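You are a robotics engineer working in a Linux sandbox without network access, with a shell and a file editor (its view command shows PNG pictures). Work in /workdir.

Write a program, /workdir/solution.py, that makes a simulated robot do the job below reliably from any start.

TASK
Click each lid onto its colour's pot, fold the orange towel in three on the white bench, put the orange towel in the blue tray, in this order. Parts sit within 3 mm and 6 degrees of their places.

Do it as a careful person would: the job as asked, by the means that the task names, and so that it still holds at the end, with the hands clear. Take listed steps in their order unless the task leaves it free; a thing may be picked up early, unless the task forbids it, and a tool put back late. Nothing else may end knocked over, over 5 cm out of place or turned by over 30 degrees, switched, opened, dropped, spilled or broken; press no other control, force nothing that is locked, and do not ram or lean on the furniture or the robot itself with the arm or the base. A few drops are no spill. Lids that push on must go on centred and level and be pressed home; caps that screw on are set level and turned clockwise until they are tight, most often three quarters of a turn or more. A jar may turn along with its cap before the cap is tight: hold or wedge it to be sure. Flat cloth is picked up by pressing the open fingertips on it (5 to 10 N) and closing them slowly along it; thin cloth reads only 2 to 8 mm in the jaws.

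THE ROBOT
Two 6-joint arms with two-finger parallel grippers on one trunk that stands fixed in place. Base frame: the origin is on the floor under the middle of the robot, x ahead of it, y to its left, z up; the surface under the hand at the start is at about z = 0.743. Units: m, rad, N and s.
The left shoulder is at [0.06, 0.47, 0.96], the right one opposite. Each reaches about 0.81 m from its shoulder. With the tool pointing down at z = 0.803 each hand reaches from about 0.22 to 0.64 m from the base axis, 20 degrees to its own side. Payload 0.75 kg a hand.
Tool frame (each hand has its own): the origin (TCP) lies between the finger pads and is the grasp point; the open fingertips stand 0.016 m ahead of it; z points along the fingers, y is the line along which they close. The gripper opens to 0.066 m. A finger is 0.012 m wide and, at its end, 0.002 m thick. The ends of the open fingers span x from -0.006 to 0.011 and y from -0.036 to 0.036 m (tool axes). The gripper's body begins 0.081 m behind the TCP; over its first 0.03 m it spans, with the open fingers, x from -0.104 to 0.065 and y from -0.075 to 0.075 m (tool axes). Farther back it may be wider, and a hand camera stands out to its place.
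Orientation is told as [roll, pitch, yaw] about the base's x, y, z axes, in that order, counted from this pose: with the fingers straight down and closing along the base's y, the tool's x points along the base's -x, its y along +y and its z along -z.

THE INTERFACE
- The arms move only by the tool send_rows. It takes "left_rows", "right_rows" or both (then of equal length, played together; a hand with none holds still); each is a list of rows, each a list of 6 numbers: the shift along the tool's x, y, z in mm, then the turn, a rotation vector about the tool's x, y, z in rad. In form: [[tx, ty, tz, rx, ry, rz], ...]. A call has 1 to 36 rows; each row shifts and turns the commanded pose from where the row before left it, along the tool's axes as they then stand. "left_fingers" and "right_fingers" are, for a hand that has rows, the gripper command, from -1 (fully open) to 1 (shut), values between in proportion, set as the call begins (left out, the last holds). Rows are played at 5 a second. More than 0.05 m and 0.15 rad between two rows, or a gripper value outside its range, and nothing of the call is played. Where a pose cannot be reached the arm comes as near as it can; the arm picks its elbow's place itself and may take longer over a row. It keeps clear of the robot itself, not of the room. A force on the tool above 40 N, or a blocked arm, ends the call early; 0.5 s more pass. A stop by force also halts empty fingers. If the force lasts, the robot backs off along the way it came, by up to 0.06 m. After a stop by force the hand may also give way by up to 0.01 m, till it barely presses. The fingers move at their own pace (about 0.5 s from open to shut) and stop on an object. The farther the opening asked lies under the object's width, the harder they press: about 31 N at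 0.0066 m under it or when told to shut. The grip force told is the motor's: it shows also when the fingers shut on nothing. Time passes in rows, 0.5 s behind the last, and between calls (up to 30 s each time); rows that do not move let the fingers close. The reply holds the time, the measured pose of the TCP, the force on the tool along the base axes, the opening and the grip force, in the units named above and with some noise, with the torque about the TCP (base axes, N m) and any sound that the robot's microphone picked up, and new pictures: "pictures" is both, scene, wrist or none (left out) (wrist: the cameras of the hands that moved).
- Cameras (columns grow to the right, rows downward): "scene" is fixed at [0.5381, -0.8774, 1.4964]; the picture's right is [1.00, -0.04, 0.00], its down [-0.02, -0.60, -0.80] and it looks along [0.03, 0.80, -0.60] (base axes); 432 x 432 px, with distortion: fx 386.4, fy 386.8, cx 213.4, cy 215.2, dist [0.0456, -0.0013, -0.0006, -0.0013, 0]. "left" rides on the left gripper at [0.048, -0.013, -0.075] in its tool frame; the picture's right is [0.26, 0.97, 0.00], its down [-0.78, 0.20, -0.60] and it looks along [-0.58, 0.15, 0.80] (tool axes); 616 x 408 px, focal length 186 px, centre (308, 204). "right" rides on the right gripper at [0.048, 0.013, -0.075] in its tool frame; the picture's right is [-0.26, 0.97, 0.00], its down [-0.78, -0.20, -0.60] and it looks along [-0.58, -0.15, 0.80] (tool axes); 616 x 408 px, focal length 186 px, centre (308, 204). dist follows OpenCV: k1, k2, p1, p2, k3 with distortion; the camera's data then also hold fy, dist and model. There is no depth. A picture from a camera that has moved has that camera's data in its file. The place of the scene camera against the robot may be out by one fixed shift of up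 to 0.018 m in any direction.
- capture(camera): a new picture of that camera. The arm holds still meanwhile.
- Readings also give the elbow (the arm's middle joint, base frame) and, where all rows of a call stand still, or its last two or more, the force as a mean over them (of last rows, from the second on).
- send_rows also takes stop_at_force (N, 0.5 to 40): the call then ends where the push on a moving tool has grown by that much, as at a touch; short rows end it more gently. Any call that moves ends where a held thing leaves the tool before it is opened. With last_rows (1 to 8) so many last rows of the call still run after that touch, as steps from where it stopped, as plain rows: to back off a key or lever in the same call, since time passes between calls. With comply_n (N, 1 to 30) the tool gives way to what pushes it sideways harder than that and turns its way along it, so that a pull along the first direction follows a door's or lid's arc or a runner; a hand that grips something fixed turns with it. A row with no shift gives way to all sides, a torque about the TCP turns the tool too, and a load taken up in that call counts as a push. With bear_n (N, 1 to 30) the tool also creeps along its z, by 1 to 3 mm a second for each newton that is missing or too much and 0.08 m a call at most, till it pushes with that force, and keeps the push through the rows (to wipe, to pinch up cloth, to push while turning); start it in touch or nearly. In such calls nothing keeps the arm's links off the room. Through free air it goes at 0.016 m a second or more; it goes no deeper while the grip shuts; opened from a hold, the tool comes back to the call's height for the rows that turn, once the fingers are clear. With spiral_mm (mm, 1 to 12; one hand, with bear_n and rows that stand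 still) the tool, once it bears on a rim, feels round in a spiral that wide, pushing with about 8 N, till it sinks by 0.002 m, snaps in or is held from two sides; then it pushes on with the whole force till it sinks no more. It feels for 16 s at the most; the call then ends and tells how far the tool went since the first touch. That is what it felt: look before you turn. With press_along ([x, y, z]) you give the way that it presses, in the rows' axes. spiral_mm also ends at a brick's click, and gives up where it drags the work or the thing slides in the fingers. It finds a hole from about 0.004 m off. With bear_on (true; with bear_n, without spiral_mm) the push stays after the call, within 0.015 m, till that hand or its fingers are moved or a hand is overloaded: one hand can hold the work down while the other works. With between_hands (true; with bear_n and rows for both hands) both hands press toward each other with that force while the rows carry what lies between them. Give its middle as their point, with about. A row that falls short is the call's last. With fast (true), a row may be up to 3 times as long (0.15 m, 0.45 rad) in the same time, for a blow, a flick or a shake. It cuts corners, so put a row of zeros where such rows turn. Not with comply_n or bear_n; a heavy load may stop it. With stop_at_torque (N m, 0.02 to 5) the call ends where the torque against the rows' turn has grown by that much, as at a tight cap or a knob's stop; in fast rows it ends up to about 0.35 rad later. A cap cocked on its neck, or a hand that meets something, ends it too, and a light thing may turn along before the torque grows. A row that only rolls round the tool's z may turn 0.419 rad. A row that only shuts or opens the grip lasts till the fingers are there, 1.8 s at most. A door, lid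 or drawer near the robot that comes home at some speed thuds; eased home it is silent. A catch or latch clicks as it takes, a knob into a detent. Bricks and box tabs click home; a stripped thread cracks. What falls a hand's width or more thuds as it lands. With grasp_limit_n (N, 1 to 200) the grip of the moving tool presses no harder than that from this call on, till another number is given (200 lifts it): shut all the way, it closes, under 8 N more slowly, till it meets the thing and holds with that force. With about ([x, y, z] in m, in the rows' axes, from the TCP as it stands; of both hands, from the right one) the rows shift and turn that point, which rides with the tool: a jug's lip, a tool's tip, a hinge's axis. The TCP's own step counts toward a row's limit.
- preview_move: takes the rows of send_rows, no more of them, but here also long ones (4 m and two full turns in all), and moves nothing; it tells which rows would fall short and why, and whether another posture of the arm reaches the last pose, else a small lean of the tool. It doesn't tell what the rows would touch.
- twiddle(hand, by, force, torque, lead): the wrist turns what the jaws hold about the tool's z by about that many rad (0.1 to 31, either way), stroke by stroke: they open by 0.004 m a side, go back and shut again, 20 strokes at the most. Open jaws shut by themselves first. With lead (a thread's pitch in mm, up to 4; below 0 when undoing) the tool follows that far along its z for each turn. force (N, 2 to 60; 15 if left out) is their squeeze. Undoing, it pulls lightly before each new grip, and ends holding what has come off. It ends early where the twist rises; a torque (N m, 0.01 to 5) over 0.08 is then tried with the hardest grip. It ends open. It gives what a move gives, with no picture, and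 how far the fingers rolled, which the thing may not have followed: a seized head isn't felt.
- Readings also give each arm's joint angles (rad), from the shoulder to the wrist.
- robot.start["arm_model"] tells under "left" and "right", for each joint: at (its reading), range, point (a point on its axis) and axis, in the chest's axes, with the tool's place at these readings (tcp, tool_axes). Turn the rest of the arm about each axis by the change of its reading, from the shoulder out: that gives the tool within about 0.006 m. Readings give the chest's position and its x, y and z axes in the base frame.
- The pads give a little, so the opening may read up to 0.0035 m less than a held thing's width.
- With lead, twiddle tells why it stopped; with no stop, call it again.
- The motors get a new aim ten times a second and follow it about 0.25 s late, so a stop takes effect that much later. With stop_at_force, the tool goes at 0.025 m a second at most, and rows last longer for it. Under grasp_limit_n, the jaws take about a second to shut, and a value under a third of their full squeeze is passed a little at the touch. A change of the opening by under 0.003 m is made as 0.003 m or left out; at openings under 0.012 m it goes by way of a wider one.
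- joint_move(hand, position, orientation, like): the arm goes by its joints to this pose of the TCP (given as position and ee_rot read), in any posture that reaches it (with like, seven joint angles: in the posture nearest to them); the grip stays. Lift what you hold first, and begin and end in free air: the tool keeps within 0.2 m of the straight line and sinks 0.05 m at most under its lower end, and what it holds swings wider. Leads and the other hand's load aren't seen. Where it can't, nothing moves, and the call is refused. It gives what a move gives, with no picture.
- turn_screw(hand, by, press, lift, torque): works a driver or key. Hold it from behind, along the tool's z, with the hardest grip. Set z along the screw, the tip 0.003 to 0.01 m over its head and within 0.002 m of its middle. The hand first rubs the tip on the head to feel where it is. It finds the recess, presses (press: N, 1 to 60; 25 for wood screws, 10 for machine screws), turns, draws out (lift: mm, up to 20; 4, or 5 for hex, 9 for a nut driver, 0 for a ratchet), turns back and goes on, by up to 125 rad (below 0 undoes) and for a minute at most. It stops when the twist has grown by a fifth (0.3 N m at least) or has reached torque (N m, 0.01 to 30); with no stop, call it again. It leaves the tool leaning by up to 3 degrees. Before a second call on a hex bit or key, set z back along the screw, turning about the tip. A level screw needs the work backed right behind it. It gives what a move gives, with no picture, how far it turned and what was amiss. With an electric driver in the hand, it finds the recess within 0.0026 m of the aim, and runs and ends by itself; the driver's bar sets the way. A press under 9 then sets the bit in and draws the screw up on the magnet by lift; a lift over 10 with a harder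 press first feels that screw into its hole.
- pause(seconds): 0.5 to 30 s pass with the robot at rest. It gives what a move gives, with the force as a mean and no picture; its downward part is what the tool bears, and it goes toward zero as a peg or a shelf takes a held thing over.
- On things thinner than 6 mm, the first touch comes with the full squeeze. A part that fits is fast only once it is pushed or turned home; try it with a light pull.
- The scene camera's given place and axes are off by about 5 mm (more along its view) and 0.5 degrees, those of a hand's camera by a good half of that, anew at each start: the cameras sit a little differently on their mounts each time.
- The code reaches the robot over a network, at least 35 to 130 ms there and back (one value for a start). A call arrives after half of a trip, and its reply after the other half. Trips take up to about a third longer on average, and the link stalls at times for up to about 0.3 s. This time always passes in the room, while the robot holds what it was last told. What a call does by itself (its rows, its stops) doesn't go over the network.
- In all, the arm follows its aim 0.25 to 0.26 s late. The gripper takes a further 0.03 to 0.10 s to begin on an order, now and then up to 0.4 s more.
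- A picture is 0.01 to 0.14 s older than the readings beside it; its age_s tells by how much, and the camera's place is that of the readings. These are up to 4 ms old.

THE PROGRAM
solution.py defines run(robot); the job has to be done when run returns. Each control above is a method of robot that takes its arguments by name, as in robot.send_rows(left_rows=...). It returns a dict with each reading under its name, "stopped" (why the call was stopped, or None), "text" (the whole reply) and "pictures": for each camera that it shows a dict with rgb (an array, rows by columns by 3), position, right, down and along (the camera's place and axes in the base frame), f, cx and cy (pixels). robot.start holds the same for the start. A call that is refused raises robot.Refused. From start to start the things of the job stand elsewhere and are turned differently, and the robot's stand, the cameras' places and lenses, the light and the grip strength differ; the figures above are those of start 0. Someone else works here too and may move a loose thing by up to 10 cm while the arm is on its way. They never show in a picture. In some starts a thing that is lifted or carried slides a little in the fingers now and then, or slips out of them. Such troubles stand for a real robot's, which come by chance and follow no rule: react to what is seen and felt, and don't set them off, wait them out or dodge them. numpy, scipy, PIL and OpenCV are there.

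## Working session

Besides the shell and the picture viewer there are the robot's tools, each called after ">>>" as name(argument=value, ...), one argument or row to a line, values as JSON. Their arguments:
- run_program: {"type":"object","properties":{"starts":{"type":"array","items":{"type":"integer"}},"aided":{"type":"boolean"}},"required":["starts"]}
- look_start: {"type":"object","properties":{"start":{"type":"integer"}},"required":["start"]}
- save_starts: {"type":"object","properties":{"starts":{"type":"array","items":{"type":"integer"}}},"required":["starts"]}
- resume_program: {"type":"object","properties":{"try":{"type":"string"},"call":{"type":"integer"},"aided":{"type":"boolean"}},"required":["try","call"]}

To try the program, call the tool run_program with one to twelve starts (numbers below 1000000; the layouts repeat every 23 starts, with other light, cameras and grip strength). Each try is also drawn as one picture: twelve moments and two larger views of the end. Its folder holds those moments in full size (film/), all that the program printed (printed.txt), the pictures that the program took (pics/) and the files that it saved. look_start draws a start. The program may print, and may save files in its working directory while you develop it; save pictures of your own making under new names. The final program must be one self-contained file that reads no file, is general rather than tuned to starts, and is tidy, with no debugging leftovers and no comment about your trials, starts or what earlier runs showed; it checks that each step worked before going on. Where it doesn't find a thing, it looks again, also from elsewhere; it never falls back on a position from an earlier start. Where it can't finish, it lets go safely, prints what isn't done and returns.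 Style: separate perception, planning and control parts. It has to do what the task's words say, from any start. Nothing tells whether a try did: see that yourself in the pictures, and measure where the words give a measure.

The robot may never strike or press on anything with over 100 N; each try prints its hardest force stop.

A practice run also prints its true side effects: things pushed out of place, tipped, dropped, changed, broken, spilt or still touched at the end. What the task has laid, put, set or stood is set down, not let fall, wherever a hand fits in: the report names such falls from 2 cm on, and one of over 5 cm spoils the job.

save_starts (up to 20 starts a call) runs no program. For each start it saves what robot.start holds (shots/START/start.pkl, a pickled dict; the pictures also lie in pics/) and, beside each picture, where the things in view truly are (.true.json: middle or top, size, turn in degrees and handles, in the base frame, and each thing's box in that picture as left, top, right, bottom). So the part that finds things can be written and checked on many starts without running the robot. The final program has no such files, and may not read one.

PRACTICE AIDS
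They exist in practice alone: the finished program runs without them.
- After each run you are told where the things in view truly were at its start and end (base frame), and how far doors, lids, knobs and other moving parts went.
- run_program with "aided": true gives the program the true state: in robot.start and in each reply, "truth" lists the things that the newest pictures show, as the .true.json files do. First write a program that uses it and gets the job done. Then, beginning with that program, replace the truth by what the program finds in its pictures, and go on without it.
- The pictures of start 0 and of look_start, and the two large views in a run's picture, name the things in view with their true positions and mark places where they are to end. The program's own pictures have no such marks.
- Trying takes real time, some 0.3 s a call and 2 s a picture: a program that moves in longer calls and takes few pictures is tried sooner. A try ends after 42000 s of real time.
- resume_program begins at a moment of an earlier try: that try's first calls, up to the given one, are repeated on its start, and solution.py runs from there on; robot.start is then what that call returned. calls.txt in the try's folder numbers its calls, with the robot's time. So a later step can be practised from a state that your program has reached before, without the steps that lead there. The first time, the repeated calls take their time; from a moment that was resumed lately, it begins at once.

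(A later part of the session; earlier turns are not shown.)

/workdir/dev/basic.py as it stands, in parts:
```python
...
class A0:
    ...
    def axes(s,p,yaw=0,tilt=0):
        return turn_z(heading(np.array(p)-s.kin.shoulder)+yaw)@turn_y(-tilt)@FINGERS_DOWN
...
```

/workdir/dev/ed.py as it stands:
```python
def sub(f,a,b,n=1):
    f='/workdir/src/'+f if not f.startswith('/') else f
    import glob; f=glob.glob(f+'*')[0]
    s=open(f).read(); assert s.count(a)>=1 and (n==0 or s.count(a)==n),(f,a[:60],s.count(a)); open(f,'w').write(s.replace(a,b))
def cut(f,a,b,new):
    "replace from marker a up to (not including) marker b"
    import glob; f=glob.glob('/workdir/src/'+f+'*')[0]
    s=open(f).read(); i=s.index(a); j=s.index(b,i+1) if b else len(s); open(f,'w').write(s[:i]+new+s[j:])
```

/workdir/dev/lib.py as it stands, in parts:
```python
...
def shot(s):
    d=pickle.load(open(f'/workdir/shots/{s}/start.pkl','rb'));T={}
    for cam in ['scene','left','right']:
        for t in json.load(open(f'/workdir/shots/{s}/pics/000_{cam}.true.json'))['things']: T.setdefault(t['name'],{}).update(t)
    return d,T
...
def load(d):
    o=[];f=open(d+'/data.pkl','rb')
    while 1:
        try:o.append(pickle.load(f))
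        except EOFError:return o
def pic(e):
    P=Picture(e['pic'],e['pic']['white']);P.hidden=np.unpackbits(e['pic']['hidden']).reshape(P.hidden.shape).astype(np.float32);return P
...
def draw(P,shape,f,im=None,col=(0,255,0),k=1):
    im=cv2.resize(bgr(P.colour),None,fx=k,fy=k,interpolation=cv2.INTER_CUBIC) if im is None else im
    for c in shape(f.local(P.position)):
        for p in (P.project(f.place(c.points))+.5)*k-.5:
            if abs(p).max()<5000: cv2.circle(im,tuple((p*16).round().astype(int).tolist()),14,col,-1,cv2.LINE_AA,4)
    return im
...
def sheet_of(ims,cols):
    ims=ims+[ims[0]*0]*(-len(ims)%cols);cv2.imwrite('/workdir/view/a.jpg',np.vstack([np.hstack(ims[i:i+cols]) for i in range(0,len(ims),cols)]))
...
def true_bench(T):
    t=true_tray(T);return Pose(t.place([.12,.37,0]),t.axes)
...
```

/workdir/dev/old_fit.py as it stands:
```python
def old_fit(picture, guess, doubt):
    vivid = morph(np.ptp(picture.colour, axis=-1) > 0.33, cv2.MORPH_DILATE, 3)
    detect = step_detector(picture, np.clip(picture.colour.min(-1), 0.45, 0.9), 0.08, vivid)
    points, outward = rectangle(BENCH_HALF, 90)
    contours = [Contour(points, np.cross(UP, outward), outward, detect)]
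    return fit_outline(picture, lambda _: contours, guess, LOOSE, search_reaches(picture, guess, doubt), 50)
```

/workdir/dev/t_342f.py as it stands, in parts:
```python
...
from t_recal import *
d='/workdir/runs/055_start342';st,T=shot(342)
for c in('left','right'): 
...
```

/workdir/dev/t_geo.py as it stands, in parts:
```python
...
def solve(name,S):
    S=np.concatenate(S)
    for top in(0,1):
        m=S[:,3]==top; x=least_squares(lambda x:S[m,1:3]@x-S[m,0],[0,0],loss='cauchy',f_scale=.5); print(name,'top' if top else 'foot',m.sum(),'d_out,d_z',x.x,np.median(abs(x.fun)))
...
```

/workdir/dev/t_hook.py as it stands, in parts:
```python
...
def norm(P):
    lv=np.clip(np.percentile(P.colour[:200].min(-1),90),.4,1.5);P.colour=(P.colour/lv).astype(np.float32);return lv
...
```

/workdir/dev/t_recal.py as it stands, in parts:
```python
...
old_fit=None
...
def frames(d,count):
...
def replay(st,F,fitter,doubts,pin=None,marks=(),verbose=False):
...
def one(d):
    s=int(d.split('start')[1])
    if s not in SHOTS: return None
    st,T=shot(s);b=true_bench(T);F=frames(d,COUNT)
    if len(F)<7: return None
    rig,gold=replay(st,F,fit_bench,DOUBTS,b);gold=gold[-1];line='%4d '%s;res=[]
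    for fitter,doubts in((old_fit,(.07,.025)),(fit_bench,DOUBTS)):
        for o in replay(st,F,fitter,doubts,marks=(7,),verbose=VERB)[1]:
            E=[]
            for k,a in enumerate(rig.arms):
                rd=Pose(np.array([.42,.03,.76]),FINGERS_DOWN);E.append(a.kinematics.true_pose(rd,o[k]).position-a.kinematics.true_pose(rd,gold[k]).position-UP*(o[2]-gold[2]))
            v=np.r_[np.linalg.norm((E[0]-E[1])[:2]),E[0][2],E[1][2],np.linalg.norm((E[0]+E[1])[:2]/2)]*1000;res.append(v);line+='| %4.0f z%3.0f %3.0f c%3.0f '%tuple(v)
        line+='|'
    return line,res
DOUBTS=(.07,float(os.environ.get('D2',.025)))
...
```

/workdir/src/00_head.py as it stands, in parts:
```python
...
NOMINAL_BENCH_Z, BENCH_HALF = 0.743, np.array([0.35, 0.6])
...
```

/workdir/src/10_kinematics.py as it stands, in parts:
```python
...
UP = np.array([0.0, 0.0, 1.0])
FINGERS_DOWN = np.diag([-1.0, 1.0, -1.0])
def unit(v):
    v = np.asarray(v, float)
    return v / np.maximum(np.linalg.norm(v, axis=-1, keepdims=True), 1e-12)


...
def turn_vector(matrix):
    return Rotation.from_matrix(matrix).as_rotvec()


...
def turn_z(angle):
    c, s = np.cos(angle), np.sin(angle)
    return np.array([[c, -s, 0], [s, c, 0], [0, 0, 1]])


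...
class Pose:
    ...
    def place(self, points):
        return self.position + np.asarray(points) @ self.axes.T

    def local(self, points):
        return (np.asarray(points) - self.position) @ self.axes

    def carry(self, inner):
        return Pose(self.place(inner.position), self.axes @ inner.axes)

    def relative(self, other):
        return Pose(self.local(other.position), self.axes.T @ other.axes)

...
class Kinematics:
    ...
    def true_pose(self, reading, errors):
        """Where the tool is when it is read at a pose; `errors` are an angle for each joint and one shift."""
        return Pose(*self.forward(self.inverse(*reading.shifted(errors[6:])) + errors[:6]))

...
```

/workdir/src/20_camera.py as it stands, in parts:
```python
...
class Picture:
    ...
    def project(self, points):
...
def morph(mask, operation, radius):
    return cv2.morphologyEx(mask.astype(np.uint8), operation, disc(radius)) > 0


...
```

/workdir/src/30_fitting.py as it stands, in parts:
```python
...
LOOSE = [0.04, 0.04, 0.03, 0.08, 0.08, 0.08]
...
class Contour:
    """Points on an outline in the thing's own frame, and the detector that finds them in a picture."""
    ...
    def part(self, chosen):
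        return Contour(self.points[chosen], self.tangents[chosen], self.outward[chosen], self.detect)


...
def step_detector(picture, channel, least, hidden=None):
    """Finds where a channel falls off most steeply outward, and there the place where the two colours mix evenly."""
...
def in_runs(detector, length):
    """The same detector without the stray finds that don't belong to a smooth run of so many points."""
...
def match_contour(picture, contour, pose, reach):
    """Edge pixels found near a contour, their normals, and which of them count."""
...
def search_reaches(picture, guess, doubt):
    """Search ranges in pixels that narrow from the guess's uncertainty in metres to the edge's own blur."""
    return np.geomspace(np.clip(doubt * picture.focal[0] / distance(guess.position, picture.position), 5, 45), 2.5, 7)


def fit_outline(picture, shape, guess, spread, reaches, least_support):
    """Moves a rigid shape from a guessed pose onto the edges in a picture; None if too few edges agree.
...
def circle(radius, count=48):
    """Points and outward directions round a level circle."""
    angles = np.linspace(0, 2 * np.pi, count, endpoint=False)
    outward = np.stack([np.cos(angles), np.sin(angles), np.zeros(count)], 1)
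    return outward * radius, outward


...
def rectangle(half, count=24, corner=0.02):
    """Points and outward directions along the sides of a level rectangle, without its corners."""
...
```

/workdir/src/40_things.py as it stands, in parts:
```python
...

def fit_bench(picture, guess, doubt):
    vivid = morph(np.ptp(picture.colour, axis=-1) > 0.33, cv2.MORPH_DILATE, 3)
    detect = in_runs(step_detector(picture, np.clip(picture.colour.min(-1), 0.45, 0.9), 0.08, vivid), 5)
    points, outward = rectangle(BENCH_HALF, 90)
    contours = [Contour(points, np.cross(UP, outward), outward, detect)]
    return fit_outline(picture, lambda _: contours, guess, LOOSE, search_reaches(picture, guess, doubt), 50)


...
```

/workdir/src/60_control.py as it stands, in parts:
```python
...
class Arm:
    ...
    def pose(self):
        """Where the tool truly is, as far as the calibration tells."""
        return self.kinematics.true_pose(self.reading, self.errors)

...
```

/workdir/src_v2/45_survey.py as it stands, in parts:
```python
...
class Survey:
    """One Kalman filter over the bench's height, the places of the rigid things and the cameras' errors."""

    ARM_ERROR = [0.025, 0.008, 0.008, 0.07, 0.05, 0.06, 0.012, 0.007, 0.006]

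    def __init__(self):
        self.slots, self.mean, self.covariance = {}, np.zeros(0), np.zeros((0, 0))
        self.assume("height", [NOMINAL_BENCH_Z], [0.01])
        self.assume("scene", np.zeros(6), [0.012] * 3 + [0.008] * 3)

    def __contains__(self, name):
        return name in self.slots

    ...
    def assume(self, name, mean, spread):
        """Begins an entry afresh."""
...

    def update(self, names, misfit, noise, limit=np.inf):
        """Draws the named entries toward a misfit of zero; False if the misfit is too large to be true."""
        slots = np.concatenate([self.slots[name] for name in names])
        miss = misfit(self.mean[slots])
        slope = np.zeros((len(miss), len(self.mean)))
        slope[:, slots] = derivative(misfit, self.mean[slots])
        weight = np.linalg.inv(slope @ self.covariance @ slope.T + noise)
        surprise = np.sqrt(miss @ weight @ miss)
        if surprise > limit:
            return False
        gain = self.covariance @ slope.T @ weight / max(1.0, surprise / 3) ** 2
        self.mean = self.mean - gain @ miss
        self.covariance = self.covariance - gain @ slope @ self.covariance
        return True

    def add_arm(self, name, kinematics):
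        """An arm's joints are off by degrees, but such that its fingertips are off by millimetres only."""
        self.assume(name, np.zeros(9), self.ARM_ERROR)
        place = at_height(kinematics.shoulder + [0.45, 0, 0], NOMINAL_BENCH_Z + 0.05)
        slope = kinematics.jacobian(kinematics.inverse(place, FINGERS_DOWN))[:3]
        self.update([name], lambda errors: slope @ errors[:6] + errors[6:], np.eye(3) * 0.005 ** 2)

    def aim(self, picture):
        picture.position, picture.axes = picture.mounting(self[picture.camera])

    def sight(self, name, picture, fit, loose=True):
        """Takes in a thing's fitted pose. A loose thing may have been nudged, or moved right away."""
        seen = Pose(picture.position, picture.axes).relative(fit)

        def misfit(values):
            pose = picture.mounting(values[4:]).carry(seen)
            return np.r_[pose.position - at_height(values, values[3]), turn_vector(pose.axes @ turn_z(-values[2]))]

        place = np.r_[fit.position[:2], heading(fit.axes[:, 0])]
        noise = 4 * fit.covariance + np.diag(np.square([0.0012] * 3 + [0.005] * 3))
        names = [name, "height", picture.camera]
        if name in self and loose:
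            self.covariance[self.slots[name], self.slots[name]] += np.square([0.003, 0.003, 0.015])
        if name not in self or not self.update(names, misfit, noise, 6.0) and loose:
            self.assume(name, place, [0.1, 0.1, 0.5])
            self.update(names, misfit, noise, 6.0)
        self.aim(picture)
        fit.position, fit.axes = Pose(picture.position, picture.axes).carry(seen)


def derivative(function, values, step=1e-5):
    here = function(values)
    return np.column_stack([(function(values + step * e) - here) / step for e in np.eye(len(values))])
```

```bash
cd /workdir/dev; cat > t_342g.py <<'EOF'
import sys;sys.argv=['x','055','9']
from t_recal import *
d='/workdir/runs/055_start342';st,T=shot(342)
F=frames(d,70);E=[e for e in load(d) if e['kind']=='pic']
Q=pic(E[1]);SUR=[]
_u=Survey.update
def upd(s,names,misfit,noise,limit=np.inf):
    if names[0]=='bench':
        slots=np.concatenate([s.slots[n] for n in names]);miss=misfit(s.mean[slots]);J=derivative(misfit,s.mean[slots])
        x=np.sqrt(miss@np.linalg.solve(J@s.covariance[np.ix_(slots,slots)]@J.T+noise,miss));SUR.append(names[2][0]+'%.1f'%x)
        if x>THR: s.covariance=s.covariance*FADE
    return _u(s,names,misfit,noise,limit)
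Survey.update=upd
for bad,D2,THR,FADE in((0,.025,9,1),(1,.025,9,1),(1,.05,9,1),(1,.07,9,1),(1,.05,2.5,2),(1,.07,2.5,2),(0,.07,2.5,2)):
    SUR.clear()
    def fitter(P,g,doubt):
        if P.camera=='left' and len(SUR)==1 and bad:
            f=old_fit(Q,g,doubt)
            f.position,f.axes=Pose(P.position,P.axes).carry(Pose(Q.position,Q.axes).relative(f));return f
        return fit_bench(P,g,doubt)
    rig,o=replay(st,F,fitter,(.07,D2));print(bad,D2,THR,FADE,rig.survey['bench'],round(rig.survey.bench_z,4),[(np.degrees(x[:6]).round(1),x[6:]) for x in o[-1][:2]]);print('    ',*SUR)
EOF
python t_342g.py
```

```text
0 0.025 9 1 [ 0.57   0.057 -0.017] 0.7394 [(array([-0.9, -0.1, -0.4,  3.8, -1.4,  1. ]), array([-0.003,  0.002, -0.001])), (array([ 1. , -0.2, -0.1, -3. , -0.3,  0.4]), array([-0.001, -0.   , -0.001]))]
     s0.4 l1.9 r1.0 r0.5 r1.3 l0.8 s0.3 l1.0 l0.7 l0.6 l0.6 l1.1 l0.7 s0.3 l0.5 l1.5 l0.6 l0.6 l0.6 s0.3 r0.6 s0.2 r0.5 s0.3 r0.4 s0.2 r0.4 s0.1 l0.5 l0.7 s0.2 l1.0 l0.8 s0.1 l0.7 l0.9 s0.2 l0.5 l0.9 s0.2 l0.6 l0.7
1 0.025 9 1 [ 0.585  0.057 -0.038] 0.7368 [(array([-2.6,  0.2,  0.4,  3.8, -2.9, -2.1]), array([-0.007, -0.008,  0.003])), (array([ 0.1, -0.1,  0.1, -3.1, -0.5,  0.7]), array([ 0.004,  0.008, -0.003]))]
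     s0.4 l2.6 r1.1 r0.8 r2.5 l1.1 s0.6 l5.6 l5.0 l3.3 l1.6 l1.2 l0.9 s0.5 l0.7 l1.6 l3.5 l1.8 l1.5 s0.2 r0.9 s0.2 r1.2 s0.3 r0.5 s0.3 r0.5 s0.2 l4.3 l3.6 s0.2 l4.1 l4.9 s0.2 l3.9 l3.3 s0.3 l2.6 l2.2 s0.2 l1.9 l1.8
1 0.05 9 1 [ 0.585  0.057 -0.038] 0.7368 [(array([-2.6,  0.2,  0.4,  3.8, -2.9, -2.1]), array([-0.007, -0.008,  0.003])), (array([ 0.1, -0.1,  0.1, -3.1, -0.5,  0.7]), array([ 0.004,  0.008, -0.003]))]
     s0.4 l2.6 r1.1 r0.8 r2.5 l1.1 s0.6 l5.7 l5.0 l3.3 l1.6 l1.2 l0.9 s0.5 l0.6 l1.6 l14.3 l3.5 l1.8 l1.5 s0.2 r0.9 s0.2 r1.2 s0.3 r0.5 s0.2 r0.5 s0.2 l4.3 l3.6 s0.2 l4.1 l4.8 s0.2 l3.9 l3.3 s0.3 l2.6 l2.2 s0.2 l1.9 l1.8
1 0.07 9 1 [ 0.586  0.057 -0.038] 0.7366 [(array([-2.6,  0.3,  0.3,  3.7, -3. , -2.3]), array([-0.008, -0.008,  0.003])), (array([-0. , -0.1,  0.1, -3.1, -0.5,  0.6]), array([ 0.004,  0.009, -0.003]))]
     s0.4 l2.6 r1.1 r0.8 r3.3 l1.0 s0.8 l5.6 l5.0 l1.4 l1.3 l0.9 s0.4 l0.6 l13.5 l3.2 l1.4 l1.3 s0.2 r1.0 s0.2 r1.4 s0.3 r0.5 s0.2 r0.5 s0.2 l4.6 l3.8 s0.2 l4.4 l5.1 s0.2 l4.2 l3.7 s0.3 l3.0 l2.5 s0.2 l2.2 l2.0
1 0.05 2.5 2 [ 0.576  0.066 -0.025] 0.7326 [(array([-1.8, -0.4,  0.4,  3.9, -2. , -0.5]), array([-0.003,  0.002, -0.005])), (array([ 0.7,  0. ,  0.1, -3. , -0.5,  0.5]), array([ 0.001,  0.011, -0.005]))]
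     s0.4 l2.6 r0.9 r0.9 r2.2 l1.0 s0.7 l5.4 l3.6 l1.1 l2.1 l1.1 l0.8 s0.4 l0.9 l10.2 l2.3 l0.6 l0.7 s0.1 r0.2 s0.1 r0.3 s0.3 r0.1 s0.2 r0.2 s0.1 l1.4 l0.9 s0.1 l1.9 l1.8 s0.1 l1.0 l0.7 s0.2 l0.8 l0.7 s0.2 l0.6 l0.6
1 0.07 2.5 2 [ 0.577  0.065 -0.015] 0.7333 [(array([-2. , -0.2, -0.3,  3.9, -1.4, -0.1]), array([-0.003, -0.001, -0.006])), (array([ 0.7,  0.2, -0.1, -2.9, -0.6,  0. ]), array([ 0.004,  0.007, -0.004]))]
     s0.4 l2.6 r0.9 r0.9 r2.6 l0.7 s0.8 l4.5 l2.4 l1.5 l2.4 l1.6 l1.2 s0.2 l1.1 l10.7 l3.5 l0.2 l0.4 s0.1 r0.1 s0.1 r0.3 s0.3 r0.1 s0.1 r0.2 s0.1 l0.8 l0.8 s0.1 l0.9 l0.4 s0.1 l0.5 l0.6 s0.2 l0.5 l0.7 s0.2 l0.4 l0.5
0 0.07 2.5 2 [ 0.571  0.058 -0.016] 0.7384 [(array([-0.9, -0. , -0.4,  3.8, -1.4,  1. ]), array([-0.003,  0.002, -0.   ])), (array([ 1. , -0.1, -0.1, -3. , -0.3,  0.4]), array([-0.001,  0.   , -0.001]))]
     s0.4 l1.9 r1.0 r0.5 r1.3 l1.4 s0.3 l0.9 l0.7 l0.5 l0.6 l1.1 l0.7 s0.3 l0.4 l13.7 l16.1 l0.5 l0.5 l0.5 s0.2 r0.4 s0.1 r0.3 s0.3 r0.2 s0.2 r0.3 s0.1 l0.5 l0.6 s0.1 l0.9 l0.7 s0.1 l0.5 l0.8 s0.2 l0.4 l0.8 s0.2 l0.4 l0.6
```

```bash
cd /workdir/dev; cat > t_342g.py <<'EOF'
import sys;sys.argv=['x','055','9']
from t_recal import *
d='/workdir/runs/055_start342';st,T=shot(342)
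F=frames(d,70);E=[e for e in load(d) if e['kind']=='pic']
Q=pic(E[1]);SUR=[];THR=99
_u=Survey.update
def upd(s,names,misfit,noise,limit=np.inf):
    if names[0]=='bench':
        slots=np.concatenate([s.slots[n] for n in names]);miss=misfit(s.mean[slots]);J=derivative(misfit,s.mean[slots])
        x=np.sqrt(miss@np.linalg.solve(J@s.covariance[np.ix_(slots,slots)]@J.T+noise,miss));SUR.append(names[2][0]+'%.1f'%x)
        if x>THR:
            k=s.slots[names[2]];s.covariance[k,k]+=np.square(FADE*np.array(s.ARM_ERROR if len(k)==9 else [.012]*3+[.008]*3));return False
    return _u(s,names,misfit,noise,limit)
Survey.update=upd
rig,gold=replay(st,F,fit_bench,DOUBTS,true_bench(T));gold=gold[-1]
for bad,D2,THR,FADE in((0,.025,9,1),(1,.025,9,1),(1,.025,3,.1),(1,.025,3,.2),(1,.025,3,.4),(1,.025,2.5,.4)):
    SUR.clear()
    def fitter(P,g,doubt):
        if P.camera=='left' and len(SUR)==1 and bad:
            f=old_fit(Q,g,doubt)
            f.position,f.axes=Pose(P.position,P.axes).carry(Pose(Q.position,Q.axes).relative(f));return f
        return fit_bench(P,g,doubt)
    rig,O=replay(st,F,fitter,(.07,D2),marks=(7,20,30,40));line=''
    for o in O:
        E=[]
        for k,a in enumerate(rig.arms):
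            rd=Pose(np.array([.42,.03,.76]),FINGERS_DOWN);E.append(a.kinematics.true_pose(rd,o[k]).position-a.kinematics.true_pose(rd,gold[k]).position-UP*(o[2]-gold[2]))
        v=np.r_[np.linalg.norm((E[0]-E[1])[:2]),E[0][2],E[1][2],np.linalg.norm((E[0]+E[1])[:2]/2)]*1000;line+='| %4.0f z%3.0f %3.0f c%3.0f '%tuple(v)
    print(bad,D2,THR,FADE,line);print('    ',*SUR)
THR=99
for d in sorted(glob.glob('/workdir/runs/047_start*')):
    SUR.clear();replay(shot(int(d[-3:]))[0],frames(d,110),fit_bench,DOUBTS);print(d[-3:],len(SUR),[(i,x) for i,x in enumerate(SUR) if float(x[1:])>2.2])
EOF
OMP_NUM_THREADS=1 python t_342g.py
```

```text
0 0.025 9 1 |    4 z -2   0 c  1 |    4 z -1   0 c  1 |    4 z -1   0 c  2 |    2 z -1   0 c  2 |    3 z  0   0 c  2 
     s0.4 l1.9 r1.0 r0.5 r1.3 l0.8 s0.3 l1.0 l0.7 l0.6 l0.6 l1.1 l0.7 s0.3 l0.5 l1.5 l0.6 l0.6 l0.6 s0.3 r0.6 s0.2 r0.5 s0.3 r0.4 s0.2 r0.4 s0.1 l0.5 l0.7 s0.2 l1.0 l0.8 s0.1 l0.7 l0.9 s0.2 l0.5 l0.9 s0.2 l0.6 l0.7
1 0.025 9 1 |   17 z  0   1 c  4 |   12 z -0  -1 c  5 |   21 z  1  -1 c  6 |   27 z  1  -1 c  8 |    4 z -1  -0 c 10 
     s0.4 l2.6 r1.1 r0.8 r2.5 l1.1 s0.6 l5.6 l5.0 l3.3 l1.6 l1.2 l0.9 s0.5 l0.7 l1.6 l3.5 l1.8 l1.5 s0.2 r0.9 s0.2 r1.2 s0.3 r0.5 s0.3 r0.5 s0.2 l4.3 l3.6 s0.2 l4.1 l4.9 s0.2 l3.9 l3.3 s0.3 l2.6 l2.2 s0.2 l1.9 l1.8
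1 0.025 3 0.1 |   17 z  0   1 c  4 |   24 z -2  -1 c  6 |   30 z  0  -1 c  8 |   37 z  0  -1 c 10 |   28 z  1  -1 c  9 
     s0.4 l2.6 r1.1 r0.8 r2.5 l1.1 s0.6 l5.6 l4.8 l3.5 l0.8 l0.8 l0.5 s0.4 l0.5 l2.0 l2.9 l0.8 l1.2 s0.2 r1.1 s0.2 r1.4 s0.3 r0.6 s0.2 r0.5 s0.2 l5.2 l3.8 s0.2 l3.1 l2.8 s0.2 l5.4 l5.4 s0.2 l5.1 l5.0 s0.2 l4.7 l4.7
1 0.025 3 0.2 |   17 z  0   1 c  4 |   14 z -2  -1 c  6 |   19 z -1  -1 c  7 |   26 z -1  -1 c 10 |   10 z -0  -0 c 16 
     s0.4 l2.6 r1.1 r0.8 r2.5 l1.1 s0.6 l5.6 l3.7 l2.7 l2.3 l1.0 l0.7 s0.4 l1.0 l1.6 l3.4 l2.0 l1.1 s0.3 r1.0 s0.2 r1.3 s0.4 r0.5 s0.3 r0.5 s0.2 l3.0 l1.8 s0.2 l3.3 l3.4 s0.2 l2.9 l1.8 s0.3 l1.3 l1.2 s0.2 l1.0 l0.9
1 0.025 3 0.4 |   17 z  0   1 c  4 |    6 z -4  -1 c  9 |   11 z -2  -1 c  9 |   17 z -1  -1 c 12 |    7 z  0  -0 c 17 
     s0.4 l2.6 r1.1 r0.8 r2.5 l1.1 s0.6 l5.6 l2.3 l0.7 l2.7 l1.5 s0.4 l1.9 l1.2 l4.0 l1.7 l0.9 s0.3 r1.0 s0.3 r1.3 s0.4 r0.5 s0.3 r0.5 s0.2 l2.1 l1.5 s0.2 l2.6 l1.7 s0.2 l1.3 l1.1 s0.3 l1.1 l1.0 s0.2 l0.9 l0.8
1 0.025 2.5 0.4 |    7 z -1   0 c  3 |    3 z -1   1 c  3 |    3 z -1   0 c  4 |    1 z -1   0 c  4 |    1 z  0   0 c  4 
     s0.4 l2.6 r1.1 r0.5 r1.5 s0.3 l1.4 l0.7 l0.5 l0.8 l0.8 l0.6 s0.3 l0.4 l1.5 l0.5 l0.5 l0.6 s0.2 r0.5 s0.2 r0.5 s0.3 r0.3 s0.2 r0.4 s0.1 l0.6 l0.8 s0.1 l1.0 l0.8 s0.1 l0.7 l0.9 s0.2 l0.6 l0.9 s0.2 l0.6 l0.7
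311 78 [(10, 'l18.2'), (13, 'l6.6')]
314 38 []
315 59 [(12, 'l3.9'), (13, 'l9.0'), (16, 'l14.9'), (22, 'l2.6')]
316 67 [(11, 'l14.6')]
317 35 []
318 45 [(9, 'l11.8'), (19, 'l2.4')]
319 60 [(11, 'l21.0'), (14, 'l4.4'), (15, 'l13.7'), (21, 'l2.5')]
320 51 [(8, 'l15.5'), (10, 'l21.9')]
321 79 [(25, 'l3.0')]
322 74 []
323 26 []
324 65 []
```

```bash
cd /workdir/dev; cat > t_342h.py <<'EOF'
import sys;sys.argv=['x','055','9']
from t_recal import *
SUR=[];ims=[];L={}
_u=Survey.update
def upd(s,names,misfit,noise,limit=np.inf):
    if names[0]=='bench':
        slots=np.concatenate([s.slots[n] for n in names]);miss=misfit(s.mean[slots]);J=derivative(misfit,s.mean[slots])
        x=np.sqrt(miss@np.linalg.solve(J@s.covariance[np.ix_(slots,slots)]@J.T+noise,miss))
        if x>2.4:
            P,f,g=L['a'];pts,out=rectangle(BENCH_HALF,90)
            vivid = morph(np.ptp(P.colour, axis=-1) > 0.33, cv2.MORPH_DILATE, 3)
            c=Contour(pts,np.cross(UP,out),out,in_runs(step_detector(P,np.clip(P.colour.min(-1), 0.45, 0.9), 0.08, vivid),5))
            ed,no,fo=match_contour(P,c,f,3);im=draw(P,lambda v:[c],g,col=(255,0,0))
            for p,k in zip(P.project(f.place(pts)),fo):
                if abs(p).max()<2000: cv2.circle(im,tuple(p.round().astype(int).tolist()),2,(0,255,0) if k else (0,0,255),-1)
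            cv2.putText(im,'%.1f'%x,(5,400),0,.8,(0,255,255),2);ims.append(im);print(round(x,1),(f.position-g.position),np.degrees(turn_vector(f.axes@g.axes.T)),f.support,np.sqrt(np.diag(f.covariance)))
    return _u(s,names,misfit,noise,limit)
Survey.update=upd
def fitter(P,g,doubt):
    f=fit_bench(P,g,doubt);L['a']=(copy.copy(P),copy.deepcopy(f),g);return f
for s in(315,319,321):
    replay(shot(s)[0],frames('/workdir/runs/047_start%d'%s,70),fitter,DOUBTS)
sheet_of(ims[:6],2)
EOF
OMP_NUM_THREADS=1 python t_342h.py
```

```text
3.9 [-0.005  0.003 -0.007] [ 1.106 -1.025 -0.424] [62] [0.011 0.039 0.012 0.033 0.03  0.015]
9.0 [ 0.03  -0.001  0.004] [-2.88   6.309  1.798] [57] [0.016 0.04  0.022 0.036 0.018 0.026]
14.9 [0.016 0.    0.051] [0.22  8.811 0.33 ] [79] [0.039 0.04  0.007 0.013 0.006 0.078]
2.6 [-0.005  0.002 -0.002] [-0.021  0.258 -0.065] [170] [0.001 0.005 0.002 0.004 0.007 0.003]
21.0 [0.015 0.    0.051] [0.257 8.778 0.113] [88] [0.039 0.04  0.006 0.012 0.003 0.079]
4.4 [-0.009  0.002 -0.002] [ 1.157 -1.193 -0.823] [83] [0.019 0.04  0.02  0.034 0.006 0.03 ]
13.7 [ 0.054 -0.001 -0.007] [-3.597  8.206  4.462] [76] [0.024 0.04  0.017 0.028 0.008 0.038]
2.5 [-0.004  0.003 -0.003] [0.319 0.265 0.1  ] [152] [0.002 0.005 0.001 0.004 0.007 0.004]
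3.0 [-0.005  0.004 -0.003] [ 0.166  0.143 -0.265] [70] [0.011 0.006 0.003 0.007 0.04  0.006]
```

View /workdir/view/a.jpg

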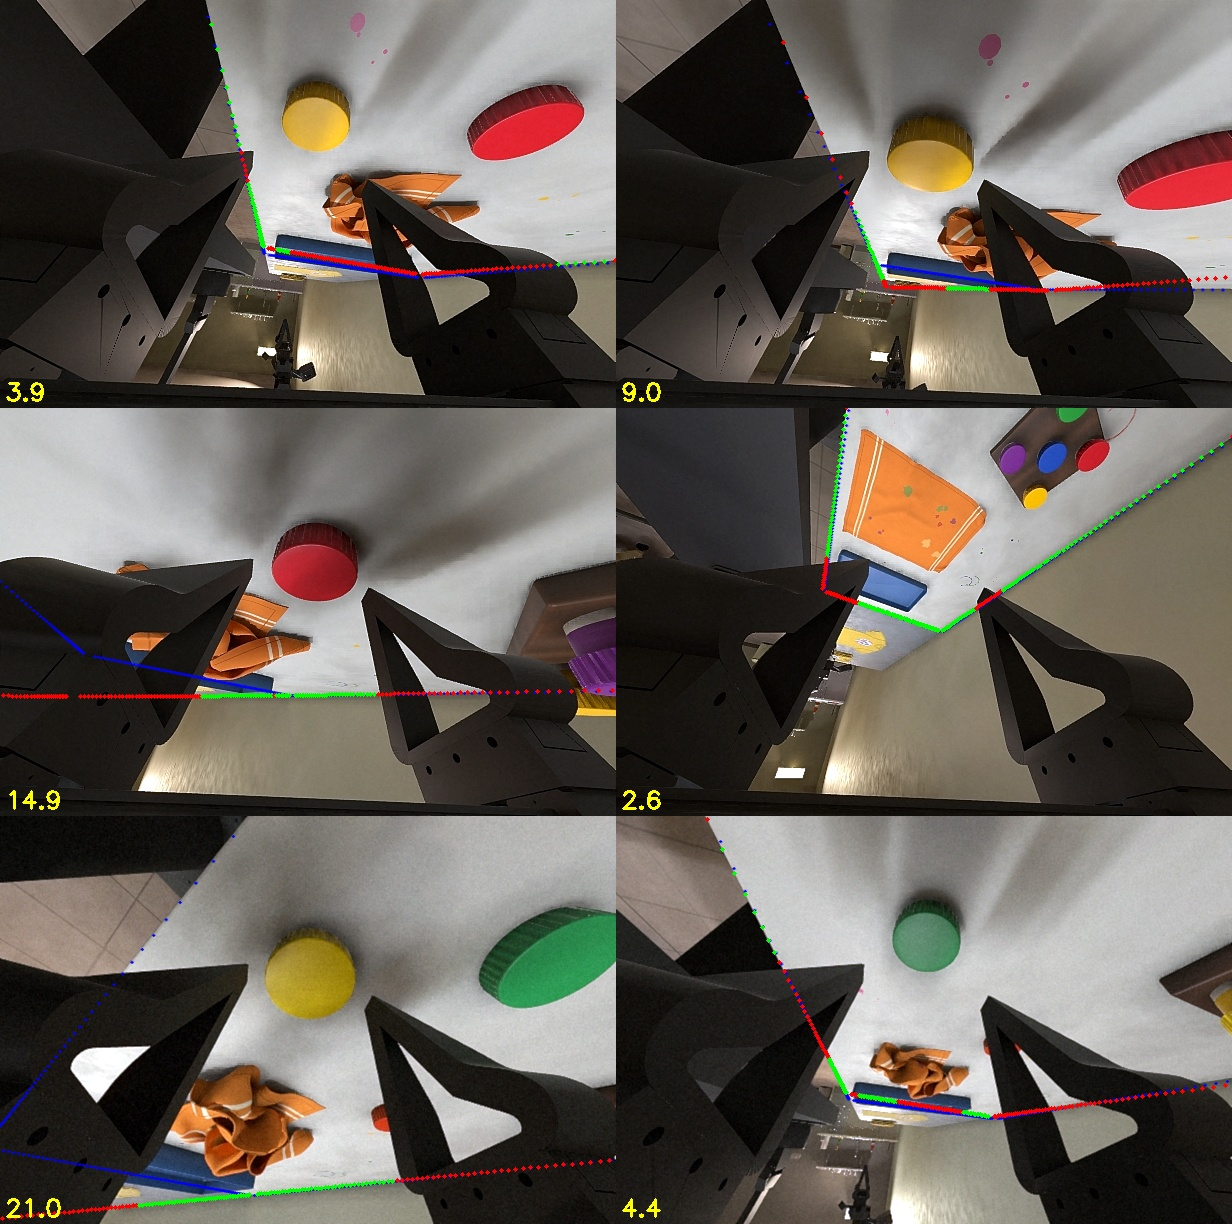

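```bash
cd /workdir/dev; python - <<'EOF'
from ed import *
sub('40','''    contours = [Contour(points, np.cross(UP, outward), outward, detect)]
    return fit_outline(picture, lambda _: contours, guess, LOOSE, search_reaches(picture, guess, doubt), 50)''','''    from_above = unit(guess.local(picture.position) - points)[:, 2] > 0.2
    contours = [Contour(points, np.cross(UP, outward), outward, detect).part(from_above)]
    if from_above.sum() < 50:
        return None
    return fit_outline(picture, lambda _: contours, guess, LOOSE, search_reaches(picture, guess, doubt), 50)''')
sub('40','''def fit_bench(picture, guess, doubt):
''','''def fit_bench(picture, guess, doubt):
    """The bench by its edges; those seen at a grazing angle may be hidden and are left out."""
''')
sub('45','''    ARM_ERROR = [0.025, 0.008, 0.008, 0.07, 0.05, 0.06, 0.012, 0.007, 0.006]
''','''    ARM_ERROR = np.array([0.025, 0.008, 0.008, 0.07, 0.05, 0.06, 0.012, 0.007, 0.006])
    SCENE_ERROR = np.array([0.012, 0.012, 0.012, 0.008, 0.008, 0.008])
    UNLIKELY, UNTRUE = 3.0, 6.0
''')
sub('45','''np.zeros(6), [0.012] * 3 + [0.008] * 3)''','''np.zeros(6), self.SCENE_ERROR)''')
cut('45','    def update(','    def add_arm','''    def loosen(self, name, spread):
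        self.covariance[self.slots[name], self.slots[name]] += np.square(spread)

    def update(self, names, misfit, noise):
        """Draws the named entries toward a misfit of zero, the less the more it surprises; gives that surprise."""
        slots = np.concatenate([self.slots[name] for name in names])
        miss = misfit(self.mean[slots])
        slope = np.zeros((len(miss), len(self.mean)))
        slope[:, slots] = derivative(misfit, self.mean[slots])
        weight = np.linalg.inv(slope @ self.covariance @ slope.T + noise)
        surprise = np.sqrt(miss @ weight @ miss)
        if surprise < self.UNTRUE:
            gain = self.covariance @ slope.T @ weight / max(1.0, surprise / self.UNLIKELY) ** 2
            self.mean = self.mean - gain @ miss
            self.covariance = self.covariance - gain @ slope @ self.covariance
        return surprise

''')
cut('45','        if name in self and loose:','        self.aim(picture)\n        fit','''        if name in self and loose:
            self.loosen(name, [0.003, 0.003, 0.015])
        surprise = self.update(names, misfit, noise) if name in self else np.inf
        if name not in self or loose and surprise > self.UNTRUE:
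            self.assume(name, place, [0.1, 0.1, 0.5])
            self.update(names, misfit, noise)
        elif not loose and surprise > self.UNLIKELY:
            self.loosen(picture.camera, 0.4 * (self.SCENE_ERROR if picture.camera == "scene" else self.ARM_ERROR))
''')
sub('45','''        """Takes in a thing's fitted pose. A loose thing may have been nudged, or moved right away."""''','''        """Takes in a thing's fitted pose. A loose thing may have been nudged, or moved right away; a fixed one
        that isn't seen where it should be casts doubt on the camera."""''')
EOF
sed -n 36,100p ../src/45*.py
cat > t_342g.py <<'EOF'
import sys;sys.argv=['x','055','9']
from t_recal import *
SUR=[]
_u=Survey.update
def upd(s,names,*a):
    x=_u(s,names,*a)
    if names[0]=='bench': SUR.append(names[2][0]+'%.1f'%x)
    return x
Survey.update=upd
def go(d):
    st,T=shot(int(d[-3:]));F=frames(d,110);E=[e for e in load(d) if e['kind']=='pic'][:2];Q=pic(E[1]);out=''
    rig,gold=replay(st,F,fit_bench,DOUBTS,true_bench(T));gold=gold[-1]
    for bad in (0,1):
        SUR.clear()
        def fitter(P,g,doubt):
            if P.camera=='left' and len(SUR)==1 and bad:
                if '342' in d: f=old_fit(Q,g,doubt);f.position,f.axes=Pose(P.position,P.axes).carry(Pose(Q.position,Q.axes).relative(f))
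                else: f=fit_bench(P,g,doubt);f.position=f.position+[.025,-.01,0];f.axes=turn_z(-.02)@f.axes;f.covariance=np.linalg.inv(np.linalg.inv(f.covariance)+np.diag([1e5,0,0,0,0,0]))
                return f
            return fit_bench(P,g,doubt)
        rig,O=replay(st,F,fitter,DOUBTS,marks=(7,20,30,40));line=''
        for o in O:
            E=[]
            for k,a in enumerate(rig.arms):
                rd=Pose(np.array([.42,.03,.76]),FINGERS_DOWN);E.append(a.kinematics.true_pose(rd,o[k]).position-a.kinematics.true_pose(rd,gold[k]).position-UP*(o[2]-gold[2]))
            v=np.r_[np.linalg.norm((E[0]-E[1])[:2]),E[0][2],E[1][2],np.linalg.norm((E[0]+E[1])[:2]/2)]*1000;line+='| %4.0f z%3.0f %3.0f c%3.0f '%tuple(v)
        out+='%s %d %s %s\n'%(d[-3:],bad,line,[(i,x) for i,x in enumerate(SUR) if float(x[1:])>2.5])
    return out
with Pool(2) as p:
    for o in p.imap(go,['/workdir/runs/055_start342']+sorted(glob.glob('/workdir/runs/047_start*'))): print(o,end='',flush=True)
EOF
OMP_NUM_THREADS=1 python t_342g.py
```

```text
        self.mean[slots] = mean
        self.covariance[slots] = self.covariance[:, slots] = 0
        self.covariance[slots, slots] = np.square(spread)

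    def loosen(self, name, spread):
        self.covariance[self.slots[name], self.slots[name]] += np.square(spread)

    def update(self, names, misfit, noise):
        """Draws the named entries toward a misfit of zero, the less the more it surprises; gives that surprise."""
        slots = np.concatenate([self.slots[name] for name in names])
        miss = misfit(self.mean[slots])
        slope = np.zeros((len(miss), len(self.mean)))
        slope[:, slots] = derivative(misfit, self.mean[slots])
        weight = np.linalg.inv(slope @ self.covariance @ slope.T + noise)
        surprise = np.sqrt(miss @ weight @ miss)
        if surprise < self.UNTRUE:
            gain = self.covariance @ slope.T @ weight / max(1.0, surprise / self.UNLIKELY) ** 2
            self.mean = self.mean - gain @ miss
            self.covariance = self.covariance - gain @ slope @ self.covariance
        return surprise

    def add_arm(self, name, kinematics):
        """An arm's joints are off by degrees, but such that its fingertips are off by millimetres only."""
        self.assume(name, np.zeros(9), self.ARM_ERROR)
        place = at_height(kinematics.shoulder + [0.45, 0, 0], NOMINAL_BENCH_Z + 0.05)
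        slope = kinematics.jacobian(kinematics.inverse(place, FINGERS_DOWN))[:3]
        self.update([name], lambda errors: slope @ errors[:6] + errors[6:], np.eye(3) * 0.005 ** 2)

    def aim(self, picture):
        picture.position, picture.axes = picture.mounting(self[picture.camera])

    def sight(self, name, picture, fit, loose=True):
        """Takes in a thing's fitted pose. A loose thing may have been nudged, or moved right away; a fixed one
        that isn't seen where it should be casts doubt on the camera."""
        seen = Pose(picture.position, picture.axes).relative(fit)

        def misfit(values):
            pose = picture.mounting(values[4:]).carry(seen)
            return np.r_[pose.position - at_height(values, values[3]), turn_vector(pose.axes @ turn_z(-values[2]))]

        place = np.r_[fit.position[:2], heading(fit.axes[:, 0])]
        noise = 4 * fit.covariance + np.diag(np.square([0.0012] * 3 + [0.005] * 3))
        names = [name, "height", picture.camera]
        if name in self and loose:
            self.loosen(name, [0.003, 0.003, 0.015])
        surprise = self.update(names, misfit, noise) if name in self else np.inf
        if name not in self or loose and surprise > self.UNTRUE:
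            self.assume(name, place, [0.1, 0.1, 0.5])
            self.update(names, misfit, noise)
        elif not loose and surprise > self.UNLIKELY:
            self.loosen(picture.camera, 0.4 * (self.SCENE_ERROR if picture.camera == "scene" else self.ARM_ERROR))
        self.aim(picture)
        fit.position, fit.axes = Pose(picture.position, picture.axes).carry(seen)


def derivative(function, values, step=1e-5):
    here = function(values)
    return np.column_stack([(function(values + step * e) - here) / step for e in np.eye(len(values))])


342 0 |    3 z -1   0 c  1 |    4 z -2   0 c  1 |    4 z -2   0 c  1 |    2 z -2   0 c  1 |    3 z  0   0 c  2  []
342 1 |   17 z  1   1 c  4 |   24 z -1  -1 c  6 |   34 z -1  -1 c  9 |   41 z -1  -1 c 10 |   16 z -1  -1 c 16  [(1, 'l2.6'), (10, 'l2.7'), (21, 'l5.1'), (27, 'l4.1')]
311 0 |    5 z  2  -0 c  3 |    2 z  1  -0 c  3 |    3 z  1  -0 c  3 |    3 z  0  -1 c  3 |    2 z  0  -0 c  1  []
311 1 |    9 z  8  -0 c  2 |    9 z  5  -0 c  4 |    3 z  4  -1 c  7 |    9 z  0  -0 c 10 |    8 z -0  -0 c  9  [(5, 'l4.3')]
314 0 |    7 z -0  -2 c  0 |    6 z -1  -2 c  0 |    2 z -0  -1 c  2 |    1 z -0   0 c  2 |    2 z -0   0 c  2  []
314 1 |   10 z  0  -2 c  3 |   12 z -0  -3 c  3 |    4 z -2  -1 c 12 |    4 z -1   0 c 12 |    4 z -1   0 c 12  [(4, 'r2.9'), (5, 'l4.5'), (8, 'r2.6'), (10, 'l3.9')]
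315 0 |    2 z  1  -1 c  1 |    1 z -0  -1 c  1 |    1 z -1  -1 c  1 |    1 z -0  -1 c  1 |    0 z  0  -0 c  1  [(16, 'l2.9')]
315 1 |   12 z  5  -2 c  2 |    5 z  2  -2 c  6 |    6 z -0  -2 c  9 |    5 z -0  -2 c  9 |    4 z  0  -0 c  9  [(6, 'l5.2'), (10, 'l2.8'), (16, 'l2.6')]
316 0 |    1 z  3   1 c  1 |    2 z -1   0 c  1 |    3 z -0   0 c  1 |    3 z -0   0 c  1 |    1 z -0   0 c  1  []
316 1 |   11 z  6   0 c  2 |   15 z  0  -0 c  5 |    5 z -1   0 c 10 |    6 z -1   0 c 10 |    6 z -0   0 c 10  [(6, 'l4.8'), (12, 'l2.6')]
317 0 |    0 z  3  -0 c  1 |    0 z  1  -0 c  1 |    1 z  0  -0 c  0 |    1 z  0  -0 c  0 |    1 z  0   0 c  1  []
317 1 |   14 z  6  -0 c  2 |   18 z  2  -1 c  4 |    5 z -3  -1 c  7 |    4 z -1  -1 c  9 |    3 z -1   0 c  9  [(7, 'l2.9'), (9, 'l4.9'), (13, 'l3.2')]
318 0 |    1 z  2  -2 c  2 |    2 z  2  -2 c  1 |    1 z  1  -2 c  1 |    2 z  0  -2 c  0 |    2 z  0  -0 c  2  []
318 1 |    5 z  3  -1 c  2 |    2 z  2  -1 c  2 |    3 z  2  -1 c  2 |    3 z  0  -2 c  3 |    2 z  0   0 c  5  [(1, 'l3.3')]
319 0 |    5 z -1   0 c  2 |    4 z -2   0 c  1 |    2 z -1   0 c  1 |    2 z -0   0 c  1 |    2 z  0   0 c  1  []
319 1 |   14 z  1  -1 c  3 |   15 z -1  -1 c  5 |    2 z -1  -0 c  6 |    2 z  0  -0 c  6 |    2 z  0  -0 c  6  [(1, 'l2.9'), (6, 'l6.2'), (14, 'l2.7')]
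320 0 |    3 z -1   1 c  1 |    3 z -1   1 c  2 |    2 z -0   1 c  1 |    0 z -0  -0 c  1 |    0 z  0   0 c  1  []
320 1 |    6 z -1   0 c  1 |   10 z -1  -0 c  2 |    9 z -0  -0 c 10 |    7 z -0  -1 c 12 |    7 z  0  -0 c 12  [(5, 'l5.5'), (8, 'l3.0')]
321 0 |    2 z -0   0 c  2 |    1 z -0   0 c  3 |    1 z -0   0 c  3 |    2 z  0   0 c  2 |    1 z  0   0 c  2  [(22, 'l2.7')]
321 1 |   12 z  3   0 c  3 |   10 z  7   0 c  4 |    8 z  2  -0 c 10 |   11 z  2  -0 c 10 |    9 z  1  -0 c  9  [(4, 'l4.9')]
322 0 |    4 z -0   2 c  5 |    3 z -0   2 c  3 |    6 z -0   2 c  2 |    1 z -0   0 c  1 |    1 z -0   0 c  1  []
322 1 |   13 z  3   1 c  6 |   15 z  0   1 c  7 |    3 z -1   1 c 12 |    4 z -0   0 c 11 |    5 z  0   0 c 10  [(6, 'l5.7'), (8, 'l3.2')]multiprocessing.pool.RemoteTraceback: 
"""
Traceback (most recent call last):
  File "/workdir/dev/t_342g.py", line 21, in go
    rig,O=replay(st,F,fitter,DOUBTS,marks=(7,20,30,40));line=''
          ~~~~~~^^^^^^^^^^^^^^^^^^^^^^^^^^^^^^^^^^^^^^^
  File "/workdir/dev/t_recal.py", line 38, in replay
    f=fitter(P,g,doubts[cam in seen]);seen.add(cam)
  File "/workdir/dev/t_342g.py", line 18, in fitter
    else: f=fit_bench(P,g,doubt);f.position=f.position+[.025,-.01,0];f.axes=turn_z(-.02)@f.axes;f.covariance=np.linalg.inv(np.linalg.inv(f.covariance)+np.diag([1e5,0,0,0,0,0]))
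                                            ^^^^^^^^^^
AttributeError: 'NoneType' object has no attribute 'position'
"""

The above exception was the direct cause of the following exception:

Traceback (most recent call last):
  File "/workdir/dev/t_342g.py", line 30, in <module>
    for o in p.imap(go,['/workdir/runs/055_start342']+sorted(glob.glob('/workdir/runs/047_start*'))): print(o,end='',flush=True)
             ~~~~~~^^^^^^^^^^^^^^^^^^^^^^^^^^^^^^^^^^^^^^^^^^^^^^^^^^^^^^^^^^^^^^^^^^^^^^^^^^^^^^^^^
AttributeError: 'NoneType' object has no attribute 'position'
```

>>> save_starts(
  starts=[325,326,327,328,329,330,331,332,333,334,336,337,338,339,340,341,343,346,347,348],
)

```text
shots/325: start.pkl, pics/000_scene.true.json, pics/000_right.true.json, pics/000_left.true.json
shots/326: start.pkl, pics/000_scene.true.json, pics/000_right.true.json, pics/000_left.true.json
shots/327: start.pkl, pics/000_scene.true.json, pics/000_right.true.json, pics/000_left.true.json
shots/328: start.pkl, pics/000_scene.true.json, pics/000_right.true.json, pics/000_left.true.json
shots/329: start.pkl, pics/000_scene.true.json, pics/000_right.true.json, pics/000_left.true.json
shots/330: start.pkl, pics/000_scene.true.json, pics/000_right.true.json, pics/000_left.true.json
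shots/331: start.pkl, pics/000_scene.true.json, pics/000_right.true.json, pics/000_left.true.json
shots/332: start.pkl, pics/000_scene.true.json, pics/000_right.true.json, pics/000_left.true.json
shots/333: start.pkl, pics/000_scene.true.json, pics/000_right.true.json, pics/000_left.true.json
shots/334: start.pkl, pics/000_scene.true.json, pics/000_right.true.json, pics/000_left.true.json
shots/336: start.pkl, pics/000_scene.true.json, pics/000_right.true.json, pics/000_left.true.json
shots/337: start.pkl, pics/000_scene.true.json, pics/000_right.true.json, pics/000_left.true.json
shots/338: start.pkl, pics/000_scene.true.json, pics/000_right.true.json, pics/000_left.true.json
shots/339: start.pkl, pics/000_scene.true.json, pics/000_right.true.json, pics/000_left.true.json
shots/340: start.pkl, pics/000_scene.true.json, pics/000_right.true.json, pics/000_left.true.json
shots/341: start.pkl, pics/000_scene.true.json, pics/000_right.true.json, pics/000_left.true.json
shots/343: start.pkl, pics/000_scene.true.json, pics/000_right.true.json, pics/000_left.true.json
shots/346: start.pkl, pics/000_scene.true.json, pics/000_right.true.json, pics/000_left.true.json
shots/347: start.pkl, pics/000_scene.true.json, pics/000_right.true.json, pics/000_left.true.json
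shots/348: start.pkl, pics/000_scene.true.json, pics/000_right.true.json, pics/000_left.true.json
```

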